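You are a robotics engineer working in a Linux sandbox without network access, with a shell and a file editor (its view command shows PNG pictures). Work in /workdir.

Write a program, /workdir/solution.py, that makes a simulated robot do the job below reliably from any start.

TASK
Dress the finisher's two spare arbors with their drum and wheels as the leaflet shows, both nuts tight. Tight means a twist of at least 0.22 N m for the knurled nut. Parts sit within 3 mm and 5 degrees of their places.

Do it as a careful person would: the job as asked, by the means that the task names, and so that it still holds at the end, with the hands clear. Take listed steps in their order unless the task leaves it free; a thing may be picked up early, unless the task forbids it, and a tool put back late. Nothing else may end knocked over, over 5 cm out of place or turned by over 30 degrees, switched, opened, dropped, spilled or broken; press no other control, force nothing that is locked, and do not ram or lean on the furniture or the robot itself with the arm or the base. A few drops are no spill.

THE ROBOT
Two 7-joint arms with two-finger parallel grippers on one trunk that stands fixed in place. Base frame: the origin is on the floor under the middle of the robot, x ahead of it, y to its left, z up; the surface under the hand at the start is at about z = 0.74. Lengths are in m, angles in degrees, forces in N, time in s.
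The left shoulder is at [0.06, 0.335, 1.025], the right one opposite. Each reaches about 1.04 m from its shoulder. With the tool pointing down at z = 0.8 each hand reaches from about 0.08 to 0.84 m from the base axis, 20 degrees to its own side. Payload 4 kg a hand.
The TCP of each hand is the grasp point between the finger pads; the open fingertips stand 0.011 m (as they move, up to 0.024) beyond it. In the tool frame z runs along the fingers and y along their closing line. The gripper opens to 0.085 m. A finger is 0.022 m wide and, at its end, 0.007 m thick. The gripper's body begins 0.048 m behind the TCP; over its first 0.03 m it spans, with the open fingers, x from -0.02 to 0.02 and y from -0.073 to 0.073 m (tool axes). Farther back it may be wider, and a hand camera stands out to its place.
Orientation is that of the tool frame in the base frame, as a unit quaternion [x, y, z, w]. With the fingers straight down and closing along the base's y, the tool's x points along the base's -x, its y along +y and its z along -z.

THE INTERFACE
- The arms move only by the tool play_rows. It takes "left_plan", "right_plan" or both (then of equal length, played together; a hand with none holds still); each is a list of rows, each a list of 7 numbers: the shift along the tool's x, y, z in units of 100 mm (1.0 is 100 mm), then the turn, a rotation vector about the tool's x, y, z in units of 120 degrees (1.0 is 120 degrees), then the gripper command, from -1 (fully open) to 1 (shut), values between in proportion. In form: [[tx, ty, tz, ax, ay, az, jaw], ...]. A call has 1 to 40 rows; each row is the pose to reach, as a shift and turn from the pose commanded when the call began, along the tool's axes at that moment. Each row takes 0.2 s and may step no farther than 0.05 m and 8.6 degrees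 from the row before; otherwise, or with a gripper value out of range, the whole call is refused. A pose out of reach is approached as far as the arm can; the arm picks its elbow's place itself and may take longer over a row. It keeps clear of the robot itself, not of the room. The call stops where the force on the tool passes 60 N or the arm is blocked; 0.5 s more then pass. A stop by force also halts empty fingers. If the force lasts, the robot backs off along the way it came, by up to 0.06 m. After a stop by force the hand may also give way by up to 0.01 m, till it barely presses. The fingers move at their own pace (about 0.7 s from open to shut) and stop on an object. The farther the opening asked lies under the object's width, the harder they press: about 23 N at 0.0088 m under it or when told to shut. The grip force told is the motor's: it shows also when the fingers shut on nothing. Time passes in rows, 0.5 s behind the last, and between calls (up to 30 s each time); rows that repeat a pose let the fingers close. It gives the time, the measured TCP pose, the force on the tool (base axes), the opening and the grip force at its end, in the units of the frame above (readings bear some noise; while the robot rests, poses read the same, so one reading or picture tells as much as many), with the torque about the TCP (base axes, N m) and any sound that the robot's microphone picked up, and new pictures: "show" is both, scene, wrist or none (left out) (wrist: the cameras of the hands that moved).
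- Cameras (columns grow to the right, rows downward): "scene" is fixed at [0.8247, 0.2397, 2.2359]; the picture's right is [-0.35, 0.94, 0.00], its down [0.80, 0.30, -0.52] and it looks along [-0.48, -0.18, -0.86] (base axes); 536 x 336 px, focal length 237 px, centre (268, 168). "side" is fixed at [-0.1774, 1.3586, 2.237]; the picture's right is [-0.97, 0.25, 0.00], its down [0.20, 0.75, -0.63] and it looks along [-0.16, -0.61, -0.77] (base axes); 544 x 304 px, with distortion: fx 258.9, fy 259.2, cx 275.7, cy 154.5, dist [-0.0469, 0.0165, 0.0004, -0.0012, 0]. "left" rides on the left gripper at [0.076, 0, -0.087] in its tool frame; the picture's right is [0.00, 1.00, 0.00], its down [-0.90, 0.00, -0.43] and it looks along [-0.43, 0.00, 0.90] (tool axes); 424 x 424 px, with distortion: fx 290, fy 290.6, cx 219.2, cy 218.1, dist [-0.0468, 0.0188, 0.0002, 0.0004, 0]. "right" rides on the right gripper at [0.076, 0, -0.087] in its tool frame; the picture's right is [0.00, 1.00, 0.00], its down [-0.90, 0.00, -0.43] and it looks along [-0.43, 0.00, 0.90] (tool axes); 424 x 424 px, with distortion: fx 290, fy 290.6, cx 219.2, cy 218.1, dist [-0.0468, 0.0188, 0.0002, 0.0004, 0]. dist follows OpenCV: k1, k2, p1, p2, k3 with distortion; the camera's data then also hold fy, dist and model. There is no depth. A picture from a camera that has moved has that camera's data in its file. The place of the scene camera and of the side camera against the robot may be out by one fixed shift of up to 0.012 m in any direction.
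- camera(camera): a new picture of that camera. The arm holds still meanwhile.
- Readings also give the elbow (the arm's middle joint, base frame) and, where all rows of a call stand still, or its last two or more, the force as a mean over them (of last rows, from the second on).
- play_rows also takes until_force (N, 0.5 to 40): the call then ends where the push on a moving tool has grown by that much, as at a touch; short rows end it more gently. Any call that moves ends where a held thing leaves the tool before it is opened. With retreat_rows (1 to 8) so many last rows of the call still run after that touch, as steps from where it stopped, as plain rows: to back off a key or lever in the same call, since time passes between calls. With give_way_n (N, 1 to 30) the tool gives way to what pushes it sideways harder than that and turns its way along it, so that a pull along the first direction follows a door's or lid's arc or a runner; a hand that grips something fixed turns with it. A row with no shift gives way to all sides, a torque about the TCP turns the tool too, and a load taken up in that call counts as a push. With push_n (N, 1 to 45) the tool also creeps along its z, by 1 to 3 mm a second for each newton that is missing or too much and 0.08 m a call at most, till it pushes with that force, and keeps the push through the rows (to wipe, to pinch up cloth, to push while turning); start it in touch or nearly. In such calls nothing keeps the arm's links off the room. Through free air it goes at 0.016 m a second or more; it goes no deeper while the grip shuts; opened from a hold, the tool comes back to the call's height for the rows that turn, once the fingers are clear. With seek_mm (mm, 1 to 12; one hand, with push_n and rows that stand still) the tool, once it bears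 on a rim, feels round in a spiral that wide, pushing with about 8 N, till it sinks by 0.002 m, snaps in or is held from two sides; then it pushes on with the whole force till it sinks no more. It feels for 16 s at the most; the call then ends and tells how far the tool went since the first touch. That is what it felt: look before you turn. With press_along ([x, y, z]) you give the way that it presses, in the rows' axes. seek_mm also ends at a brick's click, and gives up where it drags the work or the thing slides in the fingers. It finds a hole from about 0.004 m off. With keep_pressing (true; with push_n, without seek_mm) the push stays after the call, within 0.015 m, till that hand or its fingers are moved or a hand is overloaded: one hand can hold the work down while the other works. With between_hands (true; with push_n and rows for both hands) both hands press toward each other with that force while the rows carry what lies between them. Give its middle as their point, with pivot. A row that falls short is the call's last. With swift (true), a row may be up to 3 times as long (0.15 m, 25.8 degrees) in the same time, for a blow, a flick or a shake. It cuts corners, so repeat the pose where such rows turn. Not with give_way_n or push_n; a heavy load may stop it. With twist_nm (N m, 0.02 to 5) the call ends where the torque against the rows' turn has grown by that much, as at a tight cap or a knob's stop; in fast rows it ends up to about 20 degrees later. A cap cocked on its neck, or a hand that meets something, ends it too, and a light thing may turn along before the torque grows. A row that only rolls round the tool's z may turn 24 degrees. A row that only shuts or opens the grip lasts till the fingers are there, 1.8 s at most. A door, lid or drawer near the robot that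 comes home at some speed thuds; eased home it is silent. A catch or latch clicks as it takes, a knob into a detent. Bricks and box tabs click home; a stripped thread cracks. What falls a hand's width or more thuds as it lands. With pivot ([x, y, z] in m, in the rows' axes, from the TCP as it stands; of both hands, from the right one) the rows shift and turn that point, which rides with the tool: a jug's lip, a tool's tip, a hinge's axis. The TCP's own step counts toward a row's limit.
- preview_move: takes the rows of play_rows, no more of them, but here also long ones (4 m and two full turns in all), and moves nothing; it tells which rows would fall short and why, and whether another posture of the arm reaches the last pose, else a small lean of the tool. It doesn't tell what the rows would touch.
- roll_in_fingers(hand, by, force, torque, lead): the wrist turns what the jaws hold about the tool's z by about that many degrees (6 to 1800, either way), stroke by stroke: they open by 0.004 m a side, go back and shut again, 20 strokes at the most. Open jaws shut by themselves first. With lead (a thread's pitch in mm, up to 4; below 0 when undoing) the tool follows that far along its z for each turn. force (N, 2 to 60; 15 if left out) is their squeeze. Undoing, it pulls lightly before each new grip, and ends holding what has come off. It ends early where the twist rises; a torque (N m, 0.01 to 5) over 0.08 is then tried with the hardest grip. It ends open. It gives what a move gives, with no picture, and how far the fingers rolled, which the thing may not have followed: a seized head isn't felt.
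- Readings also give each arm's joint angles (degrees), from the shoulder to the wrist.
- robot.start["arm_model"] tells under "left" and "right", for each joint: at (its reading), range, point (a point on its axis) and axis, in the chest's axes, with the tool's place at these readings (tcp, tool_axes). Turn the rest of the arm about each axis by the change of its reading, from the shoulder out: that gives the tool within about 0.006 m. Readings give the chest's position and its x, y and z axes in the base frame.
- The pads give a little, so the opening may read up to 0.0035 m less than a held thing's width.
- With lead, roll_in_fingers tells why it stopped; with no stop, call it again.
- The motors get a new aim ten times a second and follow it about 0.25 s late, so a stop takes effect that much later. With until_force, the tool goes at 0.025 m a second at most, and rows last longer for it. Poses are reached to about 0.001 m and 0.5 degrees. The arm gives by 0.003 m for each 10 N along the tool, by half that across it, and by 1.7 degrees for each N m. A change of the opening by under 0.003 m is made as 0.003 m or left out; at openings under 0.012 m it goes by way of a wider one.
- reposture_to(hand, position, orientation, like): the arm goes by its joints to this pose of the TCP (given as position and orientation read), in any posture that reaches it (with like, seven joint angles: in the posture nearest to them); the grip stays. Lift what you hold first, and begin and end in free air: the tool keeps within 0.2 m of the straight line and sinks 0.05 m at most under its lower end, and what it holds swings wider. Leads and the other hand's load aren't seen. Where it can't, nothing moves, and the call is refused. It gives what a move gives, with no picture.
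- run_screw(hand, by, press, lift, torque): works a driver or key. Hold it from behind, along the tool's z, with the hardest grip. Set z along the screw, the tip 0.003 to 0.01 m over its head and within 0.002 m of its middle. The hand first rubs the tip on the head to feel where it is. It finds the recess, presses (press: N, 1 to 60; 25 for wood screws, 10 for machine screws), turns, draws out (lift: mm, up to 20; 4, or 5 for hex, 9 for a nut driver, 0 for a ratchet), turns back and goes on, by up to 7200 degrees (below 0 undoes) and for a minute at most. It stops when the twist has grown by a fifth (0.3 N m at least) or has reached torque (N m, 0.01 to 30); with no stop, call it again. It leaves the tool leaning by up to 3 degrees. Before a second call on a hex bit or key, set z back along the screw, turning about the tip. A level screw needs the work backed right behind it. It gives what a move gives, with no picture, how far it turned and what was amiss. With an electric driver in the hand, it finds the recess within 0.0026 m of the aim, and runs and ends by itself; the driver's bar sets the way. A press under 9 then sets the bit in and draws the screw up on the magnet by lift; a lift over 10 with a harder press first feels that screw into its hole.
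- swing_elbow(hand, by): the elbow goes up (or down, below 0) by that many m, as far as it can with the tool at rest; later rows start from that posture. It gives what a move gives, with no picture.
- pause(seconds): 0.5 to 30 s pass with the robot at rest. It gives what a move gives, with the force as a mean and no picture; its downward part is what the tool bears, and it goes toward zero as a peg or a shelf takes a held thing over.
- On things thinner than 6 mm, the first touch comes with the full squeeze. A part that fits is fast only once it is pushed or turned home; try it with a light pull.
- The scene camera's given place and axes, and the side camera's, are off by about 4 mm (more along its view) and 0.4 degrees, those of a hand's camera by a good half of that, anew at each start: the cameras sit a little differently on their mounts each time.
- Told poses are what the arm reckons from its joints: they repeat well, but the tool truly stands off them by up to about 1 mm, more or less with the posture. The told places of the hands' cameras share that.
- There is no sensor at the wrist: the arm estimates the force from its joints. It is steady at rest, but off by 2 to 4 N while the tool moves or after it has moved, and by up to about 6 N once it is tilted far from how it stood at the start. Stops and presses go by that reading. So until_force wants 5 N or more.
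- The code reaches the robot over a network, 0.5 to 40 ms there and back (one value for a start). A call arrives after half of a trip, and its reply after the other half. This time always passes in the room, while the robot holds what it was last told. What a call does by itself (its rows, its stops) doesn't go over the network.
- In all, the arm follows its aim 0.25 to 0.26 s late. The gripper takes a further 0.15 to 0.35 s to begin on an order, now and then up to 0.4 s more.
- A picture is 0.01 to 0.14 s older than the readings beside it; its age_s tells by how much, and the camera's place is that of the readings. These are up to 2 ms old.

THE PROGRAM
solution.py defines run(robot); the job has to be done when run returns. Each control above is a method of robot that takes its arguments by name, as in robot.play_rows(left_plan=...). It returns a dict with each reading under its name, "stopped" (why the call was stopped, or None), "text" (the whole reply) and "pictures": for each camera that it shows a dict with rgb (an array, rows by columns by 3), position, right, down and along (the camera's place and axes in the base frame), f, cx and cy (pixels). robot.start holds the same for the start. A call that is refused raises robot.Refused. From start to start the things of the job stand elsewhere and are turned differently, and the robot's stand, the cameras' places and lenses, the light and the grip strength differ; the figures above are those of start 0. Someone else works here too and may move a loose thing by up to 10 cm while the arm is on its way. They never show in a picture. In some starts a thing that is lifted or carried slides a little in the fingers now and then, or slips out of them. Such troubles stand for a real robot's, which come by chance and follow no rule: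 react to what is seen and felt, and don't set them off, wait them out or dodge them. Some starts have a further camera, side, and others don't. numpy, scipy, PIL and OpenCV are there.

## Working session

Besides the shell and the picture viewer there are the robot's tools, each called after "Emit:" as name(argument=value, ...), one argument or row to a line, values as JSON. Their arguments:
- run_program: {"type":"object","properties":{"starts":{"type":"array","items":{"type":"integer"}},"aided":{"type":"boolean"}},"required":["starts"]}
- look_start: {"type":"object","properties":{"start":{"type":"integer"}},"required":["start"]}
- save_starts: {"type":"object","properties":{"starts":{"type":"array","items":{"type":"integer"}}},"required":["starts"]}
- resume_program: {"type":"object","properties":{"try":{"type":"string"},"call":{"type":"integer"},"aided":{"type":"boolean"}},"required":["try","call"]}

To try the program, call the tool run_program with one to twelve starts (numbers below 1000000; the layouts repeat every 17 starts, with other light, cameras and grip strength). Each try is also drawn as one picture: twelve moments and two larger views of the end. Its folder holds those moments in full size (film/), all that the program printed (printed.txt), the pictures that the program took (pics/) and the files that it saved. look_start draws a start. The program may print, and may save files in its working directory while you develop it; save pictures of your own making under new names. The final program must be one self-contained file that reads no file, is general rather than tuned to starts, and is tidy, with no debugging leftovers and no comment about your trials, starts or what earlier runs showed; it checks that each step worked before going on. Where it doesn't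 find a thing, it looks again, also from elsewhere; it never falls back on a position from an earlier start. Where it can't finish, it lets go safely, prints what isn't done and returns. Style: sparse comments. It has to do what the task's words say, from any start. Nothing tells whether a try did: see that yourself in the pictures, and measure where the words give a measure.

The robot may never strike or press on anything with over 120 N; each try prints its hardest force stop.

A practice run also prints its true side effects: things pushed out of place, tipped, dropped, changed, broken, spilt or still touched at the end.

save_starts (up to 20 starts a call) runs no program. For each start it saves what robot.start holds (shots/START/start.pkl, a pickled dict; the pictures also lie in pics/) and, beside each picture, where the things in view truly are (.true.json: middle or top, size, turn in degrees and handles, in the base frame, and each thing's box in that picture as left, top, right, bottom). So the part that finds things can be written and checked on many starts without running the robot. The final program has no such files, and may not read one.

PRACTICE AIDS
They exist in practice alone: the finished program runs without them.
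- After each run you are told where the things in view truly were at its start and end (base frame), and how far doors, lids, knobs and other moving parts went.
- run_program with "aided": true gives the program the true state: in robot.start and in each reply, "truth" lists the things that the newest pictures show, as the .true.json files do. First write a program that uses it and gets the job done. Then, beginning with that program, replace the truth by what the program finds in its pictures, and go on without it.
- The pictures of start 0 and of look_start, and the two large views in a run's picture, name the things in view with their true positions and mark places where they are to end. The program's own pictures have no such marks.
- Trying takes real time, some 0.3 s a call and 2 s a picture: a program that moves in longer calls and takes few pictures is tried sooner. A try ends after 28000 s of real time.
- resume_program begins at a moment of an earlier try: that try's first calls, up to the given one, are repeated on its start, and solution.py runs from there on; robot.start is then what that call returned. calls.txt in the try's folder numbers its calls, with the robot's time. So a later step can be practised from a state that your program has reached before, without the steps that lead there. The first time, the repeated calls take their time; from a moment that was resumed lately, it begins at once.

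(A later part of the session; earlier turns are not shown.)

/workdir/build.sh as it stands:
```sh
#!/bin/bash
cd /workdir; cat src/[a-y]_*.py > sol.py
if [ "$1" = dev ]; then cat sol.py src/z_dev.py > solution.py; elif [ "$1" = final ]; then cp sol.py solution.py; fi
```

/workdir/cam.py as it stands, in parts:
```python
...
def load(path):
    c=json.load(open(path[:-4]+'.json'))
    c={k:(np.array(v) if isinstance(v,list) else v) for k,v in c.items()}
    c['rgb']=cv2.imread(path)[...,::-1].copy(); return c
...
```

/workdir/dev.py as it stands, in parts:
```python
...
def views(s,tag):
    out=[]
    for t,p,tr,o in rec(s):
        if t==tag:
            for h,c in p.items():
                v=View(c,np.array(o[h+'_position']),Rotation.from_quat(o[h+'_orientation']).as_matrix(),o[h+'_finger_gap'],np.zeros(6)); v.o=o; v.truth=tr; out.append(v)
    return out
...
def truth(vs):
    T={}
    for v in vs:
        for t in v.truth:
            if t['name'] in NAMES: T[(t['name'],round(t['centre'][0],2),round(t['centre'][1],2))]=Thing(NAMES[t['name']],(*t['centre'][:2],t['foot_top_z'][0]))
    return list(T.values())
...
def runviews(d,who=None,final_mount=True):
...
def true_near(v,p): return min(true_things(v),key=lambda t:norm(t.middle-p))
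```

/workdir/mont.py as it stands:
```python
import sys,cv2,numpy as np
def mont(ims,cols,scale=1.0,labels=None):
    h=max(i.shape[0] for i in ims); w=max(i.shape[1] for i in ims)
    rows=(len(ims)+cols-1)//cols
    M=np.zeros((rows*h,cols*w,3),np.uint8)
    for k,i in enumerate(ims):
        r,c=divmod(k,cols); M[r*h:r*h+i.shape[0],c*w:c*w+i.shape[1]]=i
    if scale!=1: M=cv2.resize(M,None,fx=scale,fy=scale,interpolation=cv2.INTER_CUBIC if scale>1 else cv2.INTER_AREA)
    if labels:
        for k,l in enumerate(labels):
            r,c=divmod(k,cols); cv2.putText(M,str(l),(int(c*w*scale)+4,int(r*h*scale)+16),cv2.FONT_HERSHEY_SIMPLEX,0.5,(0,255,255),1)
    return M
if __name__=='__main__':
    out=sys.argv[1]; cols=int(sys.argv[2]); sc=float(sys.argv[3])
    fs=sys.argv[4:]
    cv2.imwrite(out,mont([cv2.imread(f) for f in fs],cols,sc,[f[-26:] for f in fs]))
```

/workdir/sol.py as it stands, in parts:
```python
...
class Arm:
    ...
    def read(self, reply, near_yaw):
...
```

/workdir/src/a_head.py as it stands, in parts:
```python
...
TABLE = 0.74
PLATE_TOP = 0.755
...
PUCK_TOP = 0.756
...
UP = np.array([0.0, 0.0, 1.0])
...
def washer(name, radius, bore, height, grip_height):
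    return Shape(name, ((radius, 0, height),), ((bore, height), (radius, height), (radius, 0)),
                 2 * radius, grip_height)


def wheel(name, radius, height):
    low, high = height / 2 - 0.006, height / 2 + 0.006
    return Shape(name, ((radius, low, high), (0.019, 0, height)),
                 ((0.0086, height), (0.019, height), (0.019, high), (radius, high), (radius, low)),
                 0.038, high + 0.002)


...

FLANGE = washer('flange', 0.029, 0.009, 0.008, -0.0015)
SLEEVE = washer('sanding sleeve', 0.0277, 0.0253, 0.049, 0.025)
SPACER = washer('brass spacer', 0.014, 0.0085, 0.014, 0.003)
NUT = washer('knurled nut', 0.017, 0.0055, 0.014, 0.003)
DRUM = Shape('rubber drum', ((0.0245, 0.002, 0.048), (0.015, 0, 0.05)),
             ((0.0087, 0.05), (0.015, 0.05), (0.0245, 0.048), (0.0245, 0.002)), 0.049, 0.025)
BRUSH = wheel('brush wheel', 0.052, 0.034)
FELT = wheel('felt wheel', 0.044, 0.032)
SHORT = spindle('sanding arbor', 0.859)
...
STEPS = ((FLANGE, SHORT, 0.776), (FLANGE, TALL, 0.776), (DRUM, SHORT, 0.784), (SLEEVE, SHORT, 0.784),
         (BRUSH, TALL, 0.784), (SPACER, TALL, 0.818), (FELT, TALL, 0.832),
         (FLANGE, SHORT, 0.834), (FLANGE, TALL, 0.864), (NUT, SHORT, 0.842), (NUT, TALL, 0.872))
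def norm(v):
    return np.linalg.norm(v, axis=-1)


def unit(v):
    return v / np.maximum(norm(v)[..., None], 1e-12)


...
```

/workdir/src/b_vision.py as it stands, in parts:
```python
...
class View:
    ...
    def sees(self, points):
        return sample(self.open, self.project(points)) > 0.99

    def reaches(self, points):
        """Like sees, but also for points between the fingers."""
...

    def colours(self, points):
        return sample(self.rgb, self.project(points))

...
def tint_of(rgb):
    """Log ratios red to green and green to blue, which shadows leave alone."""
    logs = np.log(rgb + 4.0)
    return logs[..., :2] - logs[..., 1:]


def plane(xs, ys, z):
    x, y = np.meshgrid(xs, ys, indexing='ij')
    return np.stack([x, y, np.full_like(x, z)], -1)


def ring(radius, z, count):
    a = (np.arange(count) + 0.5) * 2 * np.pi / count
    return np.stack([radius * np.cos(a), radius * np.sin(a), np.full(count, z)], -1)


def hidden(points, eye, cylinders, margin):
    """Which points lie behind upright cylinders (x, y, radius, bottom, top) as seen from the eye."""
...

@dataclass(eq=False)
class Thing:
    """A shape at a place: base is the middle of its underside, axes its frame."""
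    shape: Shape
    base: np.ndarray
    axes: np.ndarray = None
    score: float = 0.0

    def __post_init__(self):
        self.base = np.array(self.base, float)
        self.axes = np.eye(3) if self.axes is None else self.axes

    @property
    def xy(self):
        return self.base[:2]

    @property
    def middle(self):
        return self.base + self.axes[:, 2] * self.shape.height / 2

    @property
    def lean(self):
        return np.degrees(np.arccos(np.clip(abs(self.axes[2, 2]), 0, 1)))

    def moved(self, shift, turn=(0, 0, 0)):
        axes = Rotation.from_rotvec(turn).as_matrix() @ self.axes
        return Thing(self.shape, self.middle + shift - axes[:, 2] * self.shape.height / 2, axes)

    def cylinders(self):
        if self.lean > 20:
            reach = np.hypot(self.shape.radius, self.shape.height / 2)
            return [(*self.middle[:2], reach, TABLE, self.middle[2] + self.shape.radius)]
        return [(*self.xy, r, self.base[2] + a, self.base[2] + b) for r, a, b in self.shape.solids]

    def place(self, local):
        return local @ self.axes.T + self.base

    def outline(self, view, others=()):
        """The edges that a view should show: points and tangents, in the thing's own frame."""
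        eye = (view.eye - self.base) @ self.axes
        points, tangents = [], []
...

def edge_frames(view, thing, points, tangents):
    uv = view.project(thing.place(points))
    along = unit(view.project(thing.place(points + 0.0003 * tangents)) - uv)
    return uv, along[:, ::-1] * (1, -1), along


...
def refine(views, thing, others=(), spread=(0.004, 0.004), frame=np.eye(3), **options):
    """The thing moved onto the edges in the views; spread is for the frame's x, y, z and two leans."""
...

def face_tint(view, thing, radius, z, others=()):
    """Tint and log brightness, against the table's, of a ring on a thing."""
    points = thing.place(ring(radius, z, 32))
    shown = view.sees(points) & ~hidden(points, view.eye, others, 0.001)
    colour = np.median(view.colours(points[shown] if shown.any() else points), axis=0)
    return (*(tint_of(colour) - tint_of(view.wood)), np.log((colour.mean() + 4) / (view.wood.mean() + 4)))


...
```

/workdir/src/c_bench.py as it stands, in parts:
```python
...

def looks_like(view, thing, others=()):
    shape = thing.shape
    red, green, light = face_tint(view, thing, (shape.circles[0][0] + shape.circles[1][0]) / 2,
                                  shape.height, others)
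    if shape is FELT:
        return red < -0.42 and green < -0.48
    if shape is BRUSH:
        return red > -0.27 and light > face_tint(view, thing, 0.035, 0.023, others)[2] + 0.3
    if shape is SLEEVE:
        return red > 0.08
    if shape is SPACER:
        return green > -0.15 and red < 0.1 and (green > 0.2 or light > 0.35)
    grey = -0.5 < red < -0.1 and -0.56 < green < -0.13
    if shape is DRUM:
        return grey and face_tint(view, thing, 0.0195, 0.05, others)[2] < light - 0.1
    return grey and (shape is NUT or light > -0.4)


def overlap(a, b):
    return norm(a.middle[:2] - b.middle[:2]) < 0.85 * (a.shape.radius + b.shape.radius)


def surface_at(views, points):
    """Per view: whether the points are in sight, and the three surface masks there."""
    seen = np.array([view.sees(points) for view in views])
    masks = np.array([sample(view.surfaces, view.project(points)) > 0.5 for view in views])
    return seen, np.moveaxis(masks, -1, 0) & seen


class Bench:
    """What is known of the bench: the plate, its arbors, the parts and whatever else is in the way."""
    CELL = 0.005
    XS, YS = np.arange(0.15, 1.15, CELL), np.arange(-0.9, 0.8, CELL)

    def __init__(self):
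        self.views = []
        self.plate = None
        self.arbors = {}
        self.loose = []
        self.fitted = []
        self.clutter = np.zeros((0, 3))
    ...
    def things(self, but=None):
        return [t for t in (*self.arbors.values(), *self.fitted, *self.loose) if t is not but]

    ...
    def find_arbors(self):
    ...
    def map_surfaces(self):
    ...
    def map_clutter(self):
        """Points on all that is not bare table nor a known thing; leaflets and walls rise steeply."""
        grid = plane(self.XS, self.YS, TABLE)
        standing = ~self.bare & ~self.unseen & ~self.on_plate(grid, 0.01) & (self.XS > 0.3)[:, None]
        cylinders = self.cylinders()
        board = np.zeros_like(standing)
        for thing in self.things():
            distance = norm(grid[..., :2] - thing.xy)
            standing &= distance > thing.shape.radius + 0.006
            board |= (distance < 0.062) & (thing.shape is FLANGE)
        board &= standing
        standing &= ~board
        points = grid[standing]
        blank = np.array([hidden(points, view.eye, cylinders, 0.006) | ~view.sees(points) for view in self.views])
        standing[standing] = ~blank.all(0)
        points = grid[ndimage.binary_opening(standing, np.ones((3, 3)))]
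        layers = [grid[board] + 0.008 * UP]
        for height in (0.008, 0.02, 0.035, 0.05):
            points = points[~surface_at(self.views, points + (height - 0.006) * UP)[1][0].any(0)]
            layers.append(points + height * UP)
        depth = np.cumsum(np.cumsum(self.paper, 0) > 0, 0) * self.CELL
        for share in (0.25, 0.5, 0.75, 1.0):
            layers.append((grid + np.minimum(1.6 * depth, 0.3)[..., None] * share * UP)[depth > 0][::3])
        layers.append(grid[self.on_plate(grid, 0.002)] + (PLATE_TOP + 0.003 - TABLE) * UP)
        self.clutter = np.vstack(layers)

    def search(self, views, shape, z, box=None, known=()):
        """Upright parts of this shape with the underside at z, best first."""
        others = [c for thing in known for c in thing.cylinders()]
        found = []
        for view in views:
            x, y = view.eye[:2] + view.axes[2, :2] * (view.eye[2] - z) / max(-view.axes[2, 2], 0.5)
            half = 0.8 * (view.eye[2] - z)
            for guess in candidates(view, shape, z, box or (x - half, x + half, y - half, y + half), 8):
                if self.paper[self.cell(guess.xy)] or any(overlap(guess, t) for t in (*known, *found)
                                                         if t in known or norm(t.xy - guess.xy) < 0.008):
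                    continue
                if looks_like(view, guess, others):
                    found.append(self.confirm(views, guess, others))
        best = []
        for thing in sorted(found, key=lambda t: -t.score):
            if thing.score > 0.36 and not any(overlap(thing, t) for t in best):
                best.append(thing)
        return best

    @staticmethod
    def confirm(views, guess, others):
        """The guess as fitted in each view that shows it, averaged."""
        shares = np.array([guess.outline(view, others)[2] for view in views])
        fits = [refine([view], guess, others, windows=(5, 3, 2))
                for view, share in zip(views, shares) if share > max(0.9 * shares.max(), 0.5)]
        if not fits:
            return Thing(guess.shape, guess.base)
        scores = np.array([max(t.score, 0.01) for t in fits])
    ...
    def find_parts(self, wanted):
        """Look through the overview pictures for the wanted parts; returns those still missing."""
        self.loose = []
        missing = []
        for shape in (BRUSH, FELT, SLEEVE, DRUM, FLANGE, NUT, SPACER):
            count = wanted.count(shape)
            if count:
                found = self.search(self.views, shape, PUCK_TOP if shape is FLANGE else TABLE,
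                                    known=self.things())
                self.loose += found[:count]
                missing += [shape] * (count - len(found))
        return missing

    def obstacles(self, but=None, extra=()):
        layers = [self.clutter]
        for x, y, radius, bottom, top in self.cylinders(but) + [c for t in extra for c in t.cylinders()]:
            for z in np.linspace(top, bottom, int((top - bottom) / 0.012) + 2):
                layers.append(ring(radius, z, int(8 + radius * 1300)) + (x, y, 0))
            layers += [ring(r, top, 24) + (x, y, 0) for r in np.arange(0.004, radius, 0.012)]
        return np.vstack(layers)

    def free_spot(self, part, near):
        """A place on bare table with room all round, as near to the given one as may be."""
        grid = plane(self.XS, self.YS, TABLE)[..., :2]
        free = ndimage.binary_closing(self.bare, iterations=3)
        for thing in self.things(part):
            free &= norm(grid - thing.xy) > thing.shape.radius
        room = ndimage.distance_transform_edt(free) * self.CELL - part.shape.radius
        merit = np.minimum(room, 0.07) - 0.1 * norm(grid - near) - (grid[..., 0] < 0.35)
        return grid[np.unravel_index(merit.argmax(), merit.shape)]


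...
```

```bash
cd /workdir && python3 - <<'EOF'
s=open('src/a_head.py').read()
s=s.replace("washer('flange', 0.029, 0.009,","washer('flange', 0.0288, 0.0089,")
s=s.replace("washer('sanding sleeve', 0.0277, 0.0253, 0.049,","washer('sanding sleeve', 0.0279, 0.0255, 0.0496,")
s=s.replace("washer('brass spacer', 0.014, 0.0085,","washer('brass spacer', 0.0139, 0.0089,")
s=s.replace("washer('knurled nut', 0.017, 0.0055, 0.014,","washer('knurled nut', 0.0168, 0.0061, 0.0137,")
s=s.replace('''((0.0245, 0.002, 0.048), (0.015, 0, 0.05)),
             ((0.0087, 0.05), (0.015, 0.05), (0.0245, 0.048), (0.0245, 0.002)), 0.049, 0.025)''','''((0.025, 0.0025, 0.048), (0.015, 0, 0.05)),
             ((0.0085, 0.0506), (0.0153, 0.0506), (0.0251, 0.048), (0.025, 0.0025)), 0.05, 0.025)''')
s=s.replace("wheel('brush wheel', 0.052,","wheel('brush wheel', 0.0524,").replace("wheel('felt wheel', 0.044,","wheel('felt wheel', 0.0445,")
open('src/a_head.py','w').write(s)
EOF
./build.sh; cat > t8.py <<'EOF'
from dev import *
import sys
f=lambda a:' '.join('%+.1f'%x for x in a*1000)
for v in runviews(sys.argv[1],['pick','track','inspect_load']):
    if v.r['hand']=='left': continue
    ax=v.r['axes']; t=true_near(v,v.r['position']+ax[:,2]*(0.08 if v.r['who']=='track' else 0))
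    if v.r['who']=='inspect_load':
        a=refine([v],v.load,spread=(0.003,0.001),frame=ax,windows=(8,5,3,2))
        b=refine([v],a,spread=(0.005,0.001,0.005,0.015,0.15),frame=ax,windows=(5,3,2,2))
        print('%14s hand kin %s | H0 %s %.2f | H1 %s %.2f lean %.1f true %d'%(t.shape.name,f((v.load.middle-t.middle)@ax),f((a.middle-t.middle)@ax),a.score,f((b.middle-t.middle)@ax),b.score,b.lean,t.score))
    else:
        a=refine([v],t,windows=(6,4,3,2)); print('%14s %s %s %.2f'%(t.shape.name,v.r['who'],f((a.middle-t.middle)@ax),a.score),end=' ' if v.r['who']=='track' else '\n')
EOF
python3 t8.py 012
```

```text
        flange track +0.2 -0.2 -0.0 0.90         flange pick -0.8 -0.4 -0.0 0.77
        flange hand kin -0.4 +0.6 -0.2 | H0 -0.8 +0.5 -0.2 0.80 | H1 -0.5 +0.5 -0.7 0.82 lean 0.8 true 1
        flange track -0.1 -0.2 +0.0 0.92         flange pick -0.9 +0.1 -0.0 0.78
        flange hand kin -1.6 -0.6 +0.4 | H0 -1.1 -0.4 +0.4 0.82 | H1 -0.8 -0.4 +0.1 0.83 lean 0.5 true 0
   rubber drum track +0.2 -0.4 +0.0 0.85    rubber drum pick -0.5 -0.7 -0.0 0.75
   rubber drum hand kin -0.7 -0.2 -0.6 | H0 -0.5 -0.2 -0.6 0.54 | H1 +0.1 -0.1 -1.6 0.54 lean 0.3 true 0
   rubber drum hand kin -4.2 +0.3 +3.2 | H0 -3.8 +0.4 +3.2 0.38 | H1 +0.4 +0.3 -0.9 0.63 lean 7.8 true 10
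   rubber drum hand kin +0.9 -0.5 -2.4 | H0 +1.4 -0.2 -2.4 0.46 | H1 +1.3 -0.1 -1.9 0.76 lean 8.1 true 8
   rubber drum hand kin +2.9 +0.5 -3.4 | H0 +2.2 +0.3 -3.4 0.49 | H1 +0.5 +0.4 -1.8 0.78 lean 0.8 true 1
   rubber drum track +0.1 -0.3 -0.0 0.87    rubber drum pick -1.1 -0.2 +0.0 0.70
   rubber drum hand kin -1.1 +0.4 +0.1 | H0 -0.9 +0.4 +0.1 0.59 | H1 -0.7 +0.4 -0.2 0.59 lean 0.1 true 0
sanding sleeve track +0.1 -0.0 +0.0 0.78 sanding sleeve pick -0.0 +0.1 +0.0 0.68
sanding sleeve hand kin +0.2 -0.5 +0.3 | H0 -0.4 -0.4 +0.3 0.69 | H1 -1.0 -0.3 +1.0 0.70 lean 0.6 true 1
   brush wheel track +0.6 +0.1 -0.0 0.77    brush wheel pick +0.1 -0.2 +0.0 0.66
   brush wheel hand kin +0.4 +0.7 -0.7 | H0 +0.1 +0.7 -0.7 0.79 | H1 +0.3 +0.7 -1.7 0.81 lean 0.7 true 1
  brass spacer track +0.4 +0.5 -0.0 0.90   brass spacer pick -0.3 +0.5 +0.0 0.87
  brass spacer hand kin -0.3 +0.1 -4.1 | H0 +1.8 -0.2 -4.1 0.79 | H1 +0.3 -0.2 -1.5 0.83 lean 0.9 true 0
  brass spacer hand kin +1.5 -0.6 -2.6 | H0 +1.5 -0.4 -2.6 0.81 | H1 +0.5 -0.4 -1.0 0.81 lean 1.6 true 1
    felt wheel track -0.0 -0.2 -0.0 0.91     felt wheel pick -0.6 -0.3 +0.0 0.77
    felt wheel hand kin +1.2 -0.3 +0.5 | H0 +0.3 -0.2 +0.5 0.79 | H1 +0.6 -0.2 -0.3 0.80 lean 0.4 true 1
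    felt wheel hand kin +1.4 -0.1 -1.3 | H0 +0.6 -0.2 -1.3 0.72 | H1 +0.4 -0.2 -0.2 0.79 lean 1.3 true 1
    felt wheel hand kin +1.4 +0.4 -1.5 | H0 +0.8 +0.7 -1.5 0.76 | H1 +0.4 +0.7 -0.5 0.78 lean 0.9 true 1
    felt wheel hand kin +1.1 -0.0 -2.3 | H0 +0.6 -0.0 -2.3 0.65 | H1 +0.2 +0.1 -0.7 0.77 lean 1.1 true 0
    felt wheel track +0.1 -0.4 -0.0 0.93     felt wheel pick -0.6 -0.4 +0.0 0.82
    felt wheel hand kin +1.3 -0.1 -0.4 | H0 +0.2 -0.2 -0.4 0.76 | H1 +0.6 -0.3 -1.5 0.78 lean 1.4 true 1
        flange track +0.0 -0.2 +0.0 0.93         flange pick -1.1 -0.1 -0.0 0.80
        flange hand kin -1.7 +0.5 -0.3 | H0 -1.0 +0.3 -0.3 0.77 | H1 -0.8 +0.3 -0.6 0.79 lean 0.4 true 0
```

```bash
cd /workdir
python3 - <<'EOF'
s=open('src/b_vision.py').read()
a=s.index('@dataclass(eq=False)'); b=s.index('def edge_frames')
s=s[:a]+'''@dataclass(eq=False)
class Thing:
    """A shape at a place: base is the middle of its underside, axes its frame."""
    shape: Shape
    base: np.ndarray
    axes: np.ndarray = None
    score: float = 0.0
    doubtful: bool = False

    def __post_init__(self):
        self.base = np.array(self.base, float)
        self.axes = np.eye(3) if self.axes is None else self.axes

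    @property
    def xy(self):
        return self.middle[:2]

    @property
    def middle(self):
        return self.base + self.axes[:, 2] * self.shape.height / 2

    @property
    def lean(self):
        return np.degrees(np.arccos(min(abs(self.axes[2, 2]), 1)))

    @property
    def depth(self):
        """How far its lowest point lies under its middle."""
        lean, half = np.radians(self.lean), self.shape.height / 2
        return max(r * np.sin(lean) + (half - bottom) * np.cos(lean) for r, bottom, _ in self.shape.solids)

    def moved(self, shift, turn=(0, 0, 0)):
        axes = Rotation.from_rotvec(turn).as_matrix() @ self.axes
        return Thing(self.shape, self.middle + shift - axes[:, 2] * self.shape.height / 2, axes)

    def facing(self, direction):
        """The same thing with the end that is turned this way as its top; all parts are alike at both ends."""
        return self if self.axes[:, 2] @ direction >= 0 else self.moved(0, self.axes[:, 0] * np.pi)

    def cylinders(self):
        if self.lean > 8:
            return [(*self.xy, self.shape.radius, self.middle[2] - self.depth, self.middle[2] + self.depth)]
        return [(*self.xy, r, self.base[2] + a, self.base[2] + b) for r, a, b in self.shape.solids]

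    def place(self, local):
        return local @ self.axes.T + self.base

    def surface(self):
        rings = [ring(r, z, int(8 + r * 1300)) for radius, a, b in self.shape.solids
                 for z in np.linspace(a, b, int((b - a) / 0.012) + 2)
                 for r in (np.arange(radius, 0.003, -0.012) if z in (a, b) else [radius])]
        return self.place(np.vstack(rings))

    def edges(self, eye):
        """The edges that show from the eye: points and tangents, in the thing's own frame."""
        eye = (eye - self.base) @ self.axes
        points, tangents = [], []
        for radius, z in self.shape.circles:
            points.append(ring(radius, z if eye[2] > self.shape.height / 2 else self.shape.height - z,
                               int(20 + 1300 * radius)))
            tangents.append(np.cross(UP, points[-1]) / radius)
        for radius, a, b in self.shape.solids:
            z = np.arange(a + 0.002, b - 0.001, 0.003)
            for side in (-1, 1) if norm(eye[:2]) > radius * 1.2 else ():
                angle = np.arctan2(eye[1], eye[0]) + side * np.arccos(radius / norm(eye[:2]))
                points.append(np.outer(z, UP) + (radius * np.cos(angle), radius * np.sin(angle), 0))
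                tangents.append(np.outer(np.ones_like(z), UP))
        points, tangents = np.vstack(points), np.vstack(tangents)
        shown = ~hidden(points, eye, [(0, 0, *s) for s in self.shape.solids], -0.0003)
        return points[shown], tangents[shown]

    def outline(self, view, others=()):
        """Its edges as far as the view shows them, and their share of all."""
        points, tangents = self.edges(view.eye)
        shown = view.reaches(self.place(points)) & ~hidden(self.place(points), view.eye, others, 0.001)
        return points[shown], tangents[shown], shown.mean()


def resting(shape, z, lean=0.0, heading=0.0):
    """A part over the origin that touches the height z."""
    thing = Thing(shape, (0, 0, -shape.height / 2)).moved(0, np.radians(lean) * np.array(
        [np.cos(np.radians(heading)), np.sin(np.radians(heading)), 0]))
    return thing.moved((z + thing.depth) * UP)


'''+s[b:]
a=s.index('def face_tint')
s=s[:a]+'''def tint_at(view, points, others=()):
    """Tint and log brightness at these points, against the table's."""
    shown = view.reaches(points) & ~hidden(points, view.eye, others, 0.001)
    colour = np.median(view.colours(points[shown] if shown.any() else points), axis=0)
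    return (*(tint_of(colour) - tint_of(view.wood)), np.log((colour.mean() + 4) / (view.wood.mean() + 4)))


def edge_field(view, grid):
    """The direction of the picture's edges on a level grid, as complex numbers of twice their angle."""
    image = view.colours(grid)
    level = 6 * (image.mean(-1, keepdims=True) + 25)
    slope = (cv2.Sobel(image, cv2.CV_32F, 0, 1) + 1j * cv2.Sobel(image, cv2.CV_32F, 1, 0)) / level
    field = (slope ** 2).sum(-1) / ((np.abs(slope) ** 2).sum(-1) + 0.012) * view.sees(grid)
    return ndimage.gaussian_filter(field, 0.6).astype(np.complex64)


def candidates(view, models, middle, reach, count):
    """The likeliest places within reach of the middle for each model, a thing over the origin."""
    cell, tile = 0.0015, 32
    tiles = int(2 * reach / cell / tile) + 1
    rim = int(0.09 / cell)
    steps = (np.arange(tiles * tile + 2 * rim) - rim - tiles * tile // 2) * cell
    fields, found = {}, []
    for model in models:
        z = round(model.middle[2] + (model.depth if model.lean < 5 else 0), 3)
        grid = plane(middle[0] + steps, middle[1] + steps, z)
        if z not in fields:
            fields[z] = np.lib.stride_tricks.sliding_window_view(edge_field(view, grid), (tile, tile))
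        marks = np.zeros(grid.shape[:2])
        for i, j in product(range(rim, rim + tiles * tile, tile), repeat=2):
            if not view.sees(grid[i:i + tile:8, j:j + tile:8]).any():
                continue
            centre = grid[i + tile // 2, j + tile // 2]
            eye = view.eye - centre * (1, 1, 0)
            points, tangents = model.edges(eye)
            rays = model.place(np.array([points, points + 0.0003 * tangents])) - eye
            flat = (eye + rays * ((z - eye[2]) / rays[..., 2:]))[..., :2]
            di, dj = np.clip(np.round(flat[0] / cell).astype(int), -rim, rim).T
            along = unit(flat[1] - flat[0]) @ (1, 1j)
            marks[i:i + tile, j:j + tile] = np.tensordot(
                -np.conj(along ** 2).astype(np.complex64), fields[z][i + di, j + dj], 1).real / len(di)
        i, j = np.nonzero((marks == ndimage.maximum_filter(marks, 9)) & (marks > 0.14))
        for k in np.argsort(-marks[i, j])[:count]:
            found.append(model.moved(grid[i[k], j[k]] * (1, 1, 0)))
            found[-1].score = marks[i[k], j[k]]
    return sorted(found, key=lambda thing: -thing.score)


'''
open('src/b_vision.py','w').write(s)

s=open('src/c_bench.py').read()
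a=s.index('def looks_like'); b=s.index('def surface_at')
s=s[:a]+'''def looks_like(view, thing, others=()):
    """Whether the colours suit the part."""
    shape, sight = thing.shape, unit(view.eye - thing.middle)
    thing = thing.facing(sight)

    def face(radius, z):
        return tint_at(view, thing.place(ring(radius, z, 32)), others)

    end_on = thing.axes[:, 2] @ sight > 0.5
    if end_on:
        red, green, light = face((shape.circles[0][0] + shape.circles[1][0]) / 2, shape.height)
    else:
        wall = thing.place(ring(shape.radius, shape.height / 2, 32))
        red, green, light = tint_at(view, wall[(wall - thing.middle) @ sight > 0.4 * shape.radius], others)
    if shape is FELT:
        return red < -0.42 and green < -0.48
    if shape is BRUSH:
        return red > -0.27 and light > face(0.035, 0.023)[2] + 0.3
    if shape is SLEEVE:
        return red > 0.08
    if shape is SPACER:
        return green > -0.15 and red < 0.1 and (green > 0.2 or light > 0.35)
    grey = -0.5 < red < -0.1 and -0.56 < green < -0.13
    if shape is DRUM:
        return grey and (face(0.0195, 0.05)[2] < light - 0.1 if end_on else light < 0.1)
    return grey and (shape is NUT or light > -0.4)


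def overlap(a, b):
    return norm(a.xy - b.xy) < 0.85 * (a.shape.radius + b.shape.radius)


def intersect(a, b):
    """Whether two things would share space."""
    for one, other in ((a, b), (b, a)):
        local = (np.vstack([one.surface(), one.middle]) - other.base) @ other.axes
        for radius, bottom, top in other.shape.solids:
            if ((norm(local[:, :2]) < radius - 0.003) & (local[:, 2] > bottom + 0.002)
                    & (local[:, 2] < top - 0.002)).any():
                return True
    return False


'''+s[b:]
a=s.index('    def search('); b=s.index('    @staticmethod')
s=s[:a]+'''    def search(self, views, shape, z, known):
        """Upright parts of this shape with the underside at z, best first."""
        others = [c for thing in known for c in thing.cylinders()]
        found = []
        for view in views:
            for guess in candidates(view, [resting(shape, z)], *view.field(), 8):
                if (not self.paper[self.cell(guess.xy)] and not any(overlap(guess, t) for t in known)
                        and all(norm(t.xy - guess.xy) > 0.008 for t in found) and looks_like(view, guess, others)):
                    found.append(self.confirm(views, guess, others))
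        best = []
        for thing in sorted(found, key=lambda t: -t.score):
            if thing.score > 0.36 and not any(overlap(thing, t) for t in best):
                best.append(thing)
        return best

    def search_astray(self, views, shape, known, area=None):
        """A part that may have fallen: on the table or on something, upright, leaning or on its side."""
        others = [c for thing in known for c in thing.cylinders()]
        models = [resting(shape, z) for z in (TABLE, TABLE + 0.008, PUCK_TOP, PUCK_TOP + 0.008, 0.776, 0.79)]
        if shape.radius > 1.5 * shape.height:
            models += [resting(shape, TABLE + 0.004, 25, heading) for heading in range(0, 360, 60)]
        else:
            models += [resting(shape, z, 90, heading) for z in (TABLE, PLATE_TOP) for heading in range(0, 180, 15)]
        fits = []
        for view in views:
            guesses = [guess for guess in candidates(view, models, *(area or view.field()), 4)
                       if not self.paper[self.cell(guess.xy)] and looks_like(view, guess, others)
                       and not any(intersect(guess, t) for t in known if overlap(guess, t))]
            for guess in guesses[:12]:
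                showing = [v for v in views if guess.outline(v, others)[2] > 0.45]
                if showing:
                    fits.append(refine(showing, guess, others, (0.006, 0.006, 0.008, 0.2, 0.2, 0.2),
                                       windows=(9, 7, 5, 3, 2, 2)))
                    fits[-1].score -= 0.1 * (len(showing) < 2)
        fits = [thing.facing(UP) for thing in fits if thing.score > 0.36
                and TABLE - 0.005 < thing.middle[2] - thing.depth
                and not any(intersect(thing, t) for t in known if overlap(thing, t))]
        return max(fits, key=lambda thing: thing.score, default=None)

'''+s[b:]
s=s.replace("PUCK_TOP if shape is FLANGE else TABLE,\n                                    known=self.things())","PUCK_TOP if shape is FLANGE else TABLE, self.things())")
a=s.index('    def obstacles('); b=s.index('    def free_spot')
s=s[:a]+'''    def obstacles(self, but=None, extra=()):
        return np.vstack([self.clutter] + [thing.surface() for thing in (*self.things(but), *extra)])

'''+s[b:]
s=s.replace("(PLATE_TOP + 0.003 - TABLE)","(PLATE_TOP - TABLE)")
open('src/c_bench.py','w').write(s)
s=open('src/b_vision.py').read()
s=s.replace('''    def colours(self, points):''','''    def field(self):
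        """The middle and half width of the patch of table in view."""
        height = self.eye[2] - TABLE
        return self.eye[:2] + self.axes[2, :2] * height / max(-self.axes[2, 2], 0.5), 0.72 * height

    def colours(self, points):''')
open('src/b_vision.py','w').write(s)
EOF
./build.sh; cat > t3.py <<'EOF'
from dev import *
for s in range(17,26):
    vs=views(s,'survey'); T=truth(vs); t0=time.time()
    b=Bench(); b.views=vs; ok=b.find_arbors(); t1=time.time(); b.map_surfaces(); out=[]
    for sh in (BRUSH,FELT,SLEEVE,DRUM,FLANGE,NUT,SPACER):
        f=b.search(vs,sh,PUCK_TOP if sh is FLANGE else TABLE,b.things()); b.loose+=f[:[x[0] for x in STEPS].count(sh)]
        out.append(sh.name.split()[0][:5]+':'+','.join('%.2f%s'%(r.score,'' if min(norm(t.xy-r.xy) for t in T if t.shape is sh)<0.008 else '(X %.2f %.2f)'%tuple(r.xy)) for r in f[:6]))
    print(s,'%.1fs'%(time.time()-t1),[round(float(a.score),2) for a in b.arbors.values()],' '.join(out))
EOF
python3 t3.py
```

```text
17 8.4s [0.69, 0.71] brush:0.89 felt:0.93 sandi:0.73 rubbe:0.81,0.43(X 0.69 -0.14) flang:0.89,0.88,0.85,0.85 knurl:0.80,0.75 brass:0.85
18 8.3s [0.62, 0.71] brush:0.80 felt:0.92 sandi:0.75 rubbe:0.83,0.39(X 0.70 -0.13) flang:0.86,0.84,0.82,0.81 knurl:0.80,0.77 brass:0.91
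19 8.4s [0.64, 0.62] brush:0.91 felt:0.93 sandi:0.78 rubbe:0.86 flang:0.92,0.89,0.84,0.81 knurl:0.85,0.82 brass:0.90
20 7.5s [0.58, 0.71] brush:0.83 felt:0.90 sandi:0.72 rubbe:0.81 flang:0.90,0.86,0.86,0.81 knurl:0.79,0.74 brass:0.82
21 8.0s [0.61, 0.71] brush:0.80 felt:0.93 sandi:0.72 rubbe:0.76,0.44(X 0.73 -0.16) flang:0.85,0.84,0.80,0.75 knurl:0.74,0.65 brass:0.90
22 7.0s [0.65, 0.61] brush:0.78 felt:0.90 sandi:0.74 rubbe:0.76 flang:0.88,0.85,0.85,0.80 knurl:0.79,0.74 brass:0.80
23 8.1s [0.72, 0.62] brush:0.77,0.39(X 0.47 -0.03) felt:0.91 sandi:0.71 rubbe:0.75,0.45(X 0.71 -0.16) flang:0.85,0.84,0.83,0.82 knurl:0.76,0.72 brass:0.87
24 7.8s [0.64, 0.51] brush:0.83 felt:0.92 sandi:0.64 rubbe:0.79,0.47(X 0.67 -0.09) flang:0.84,0.84,0.83,0.81 knurl:0.80,0.79 brass:0.88
25 7.6s [0.74, 0.69] brush:0.81 felt:0.91 sandi:0.72 rubbe:0.84,0.48(X 0.74 -0.13) flang:0.92,0.87,0.87,0.83 knurl:0.82,0.82 brass:0.84
```

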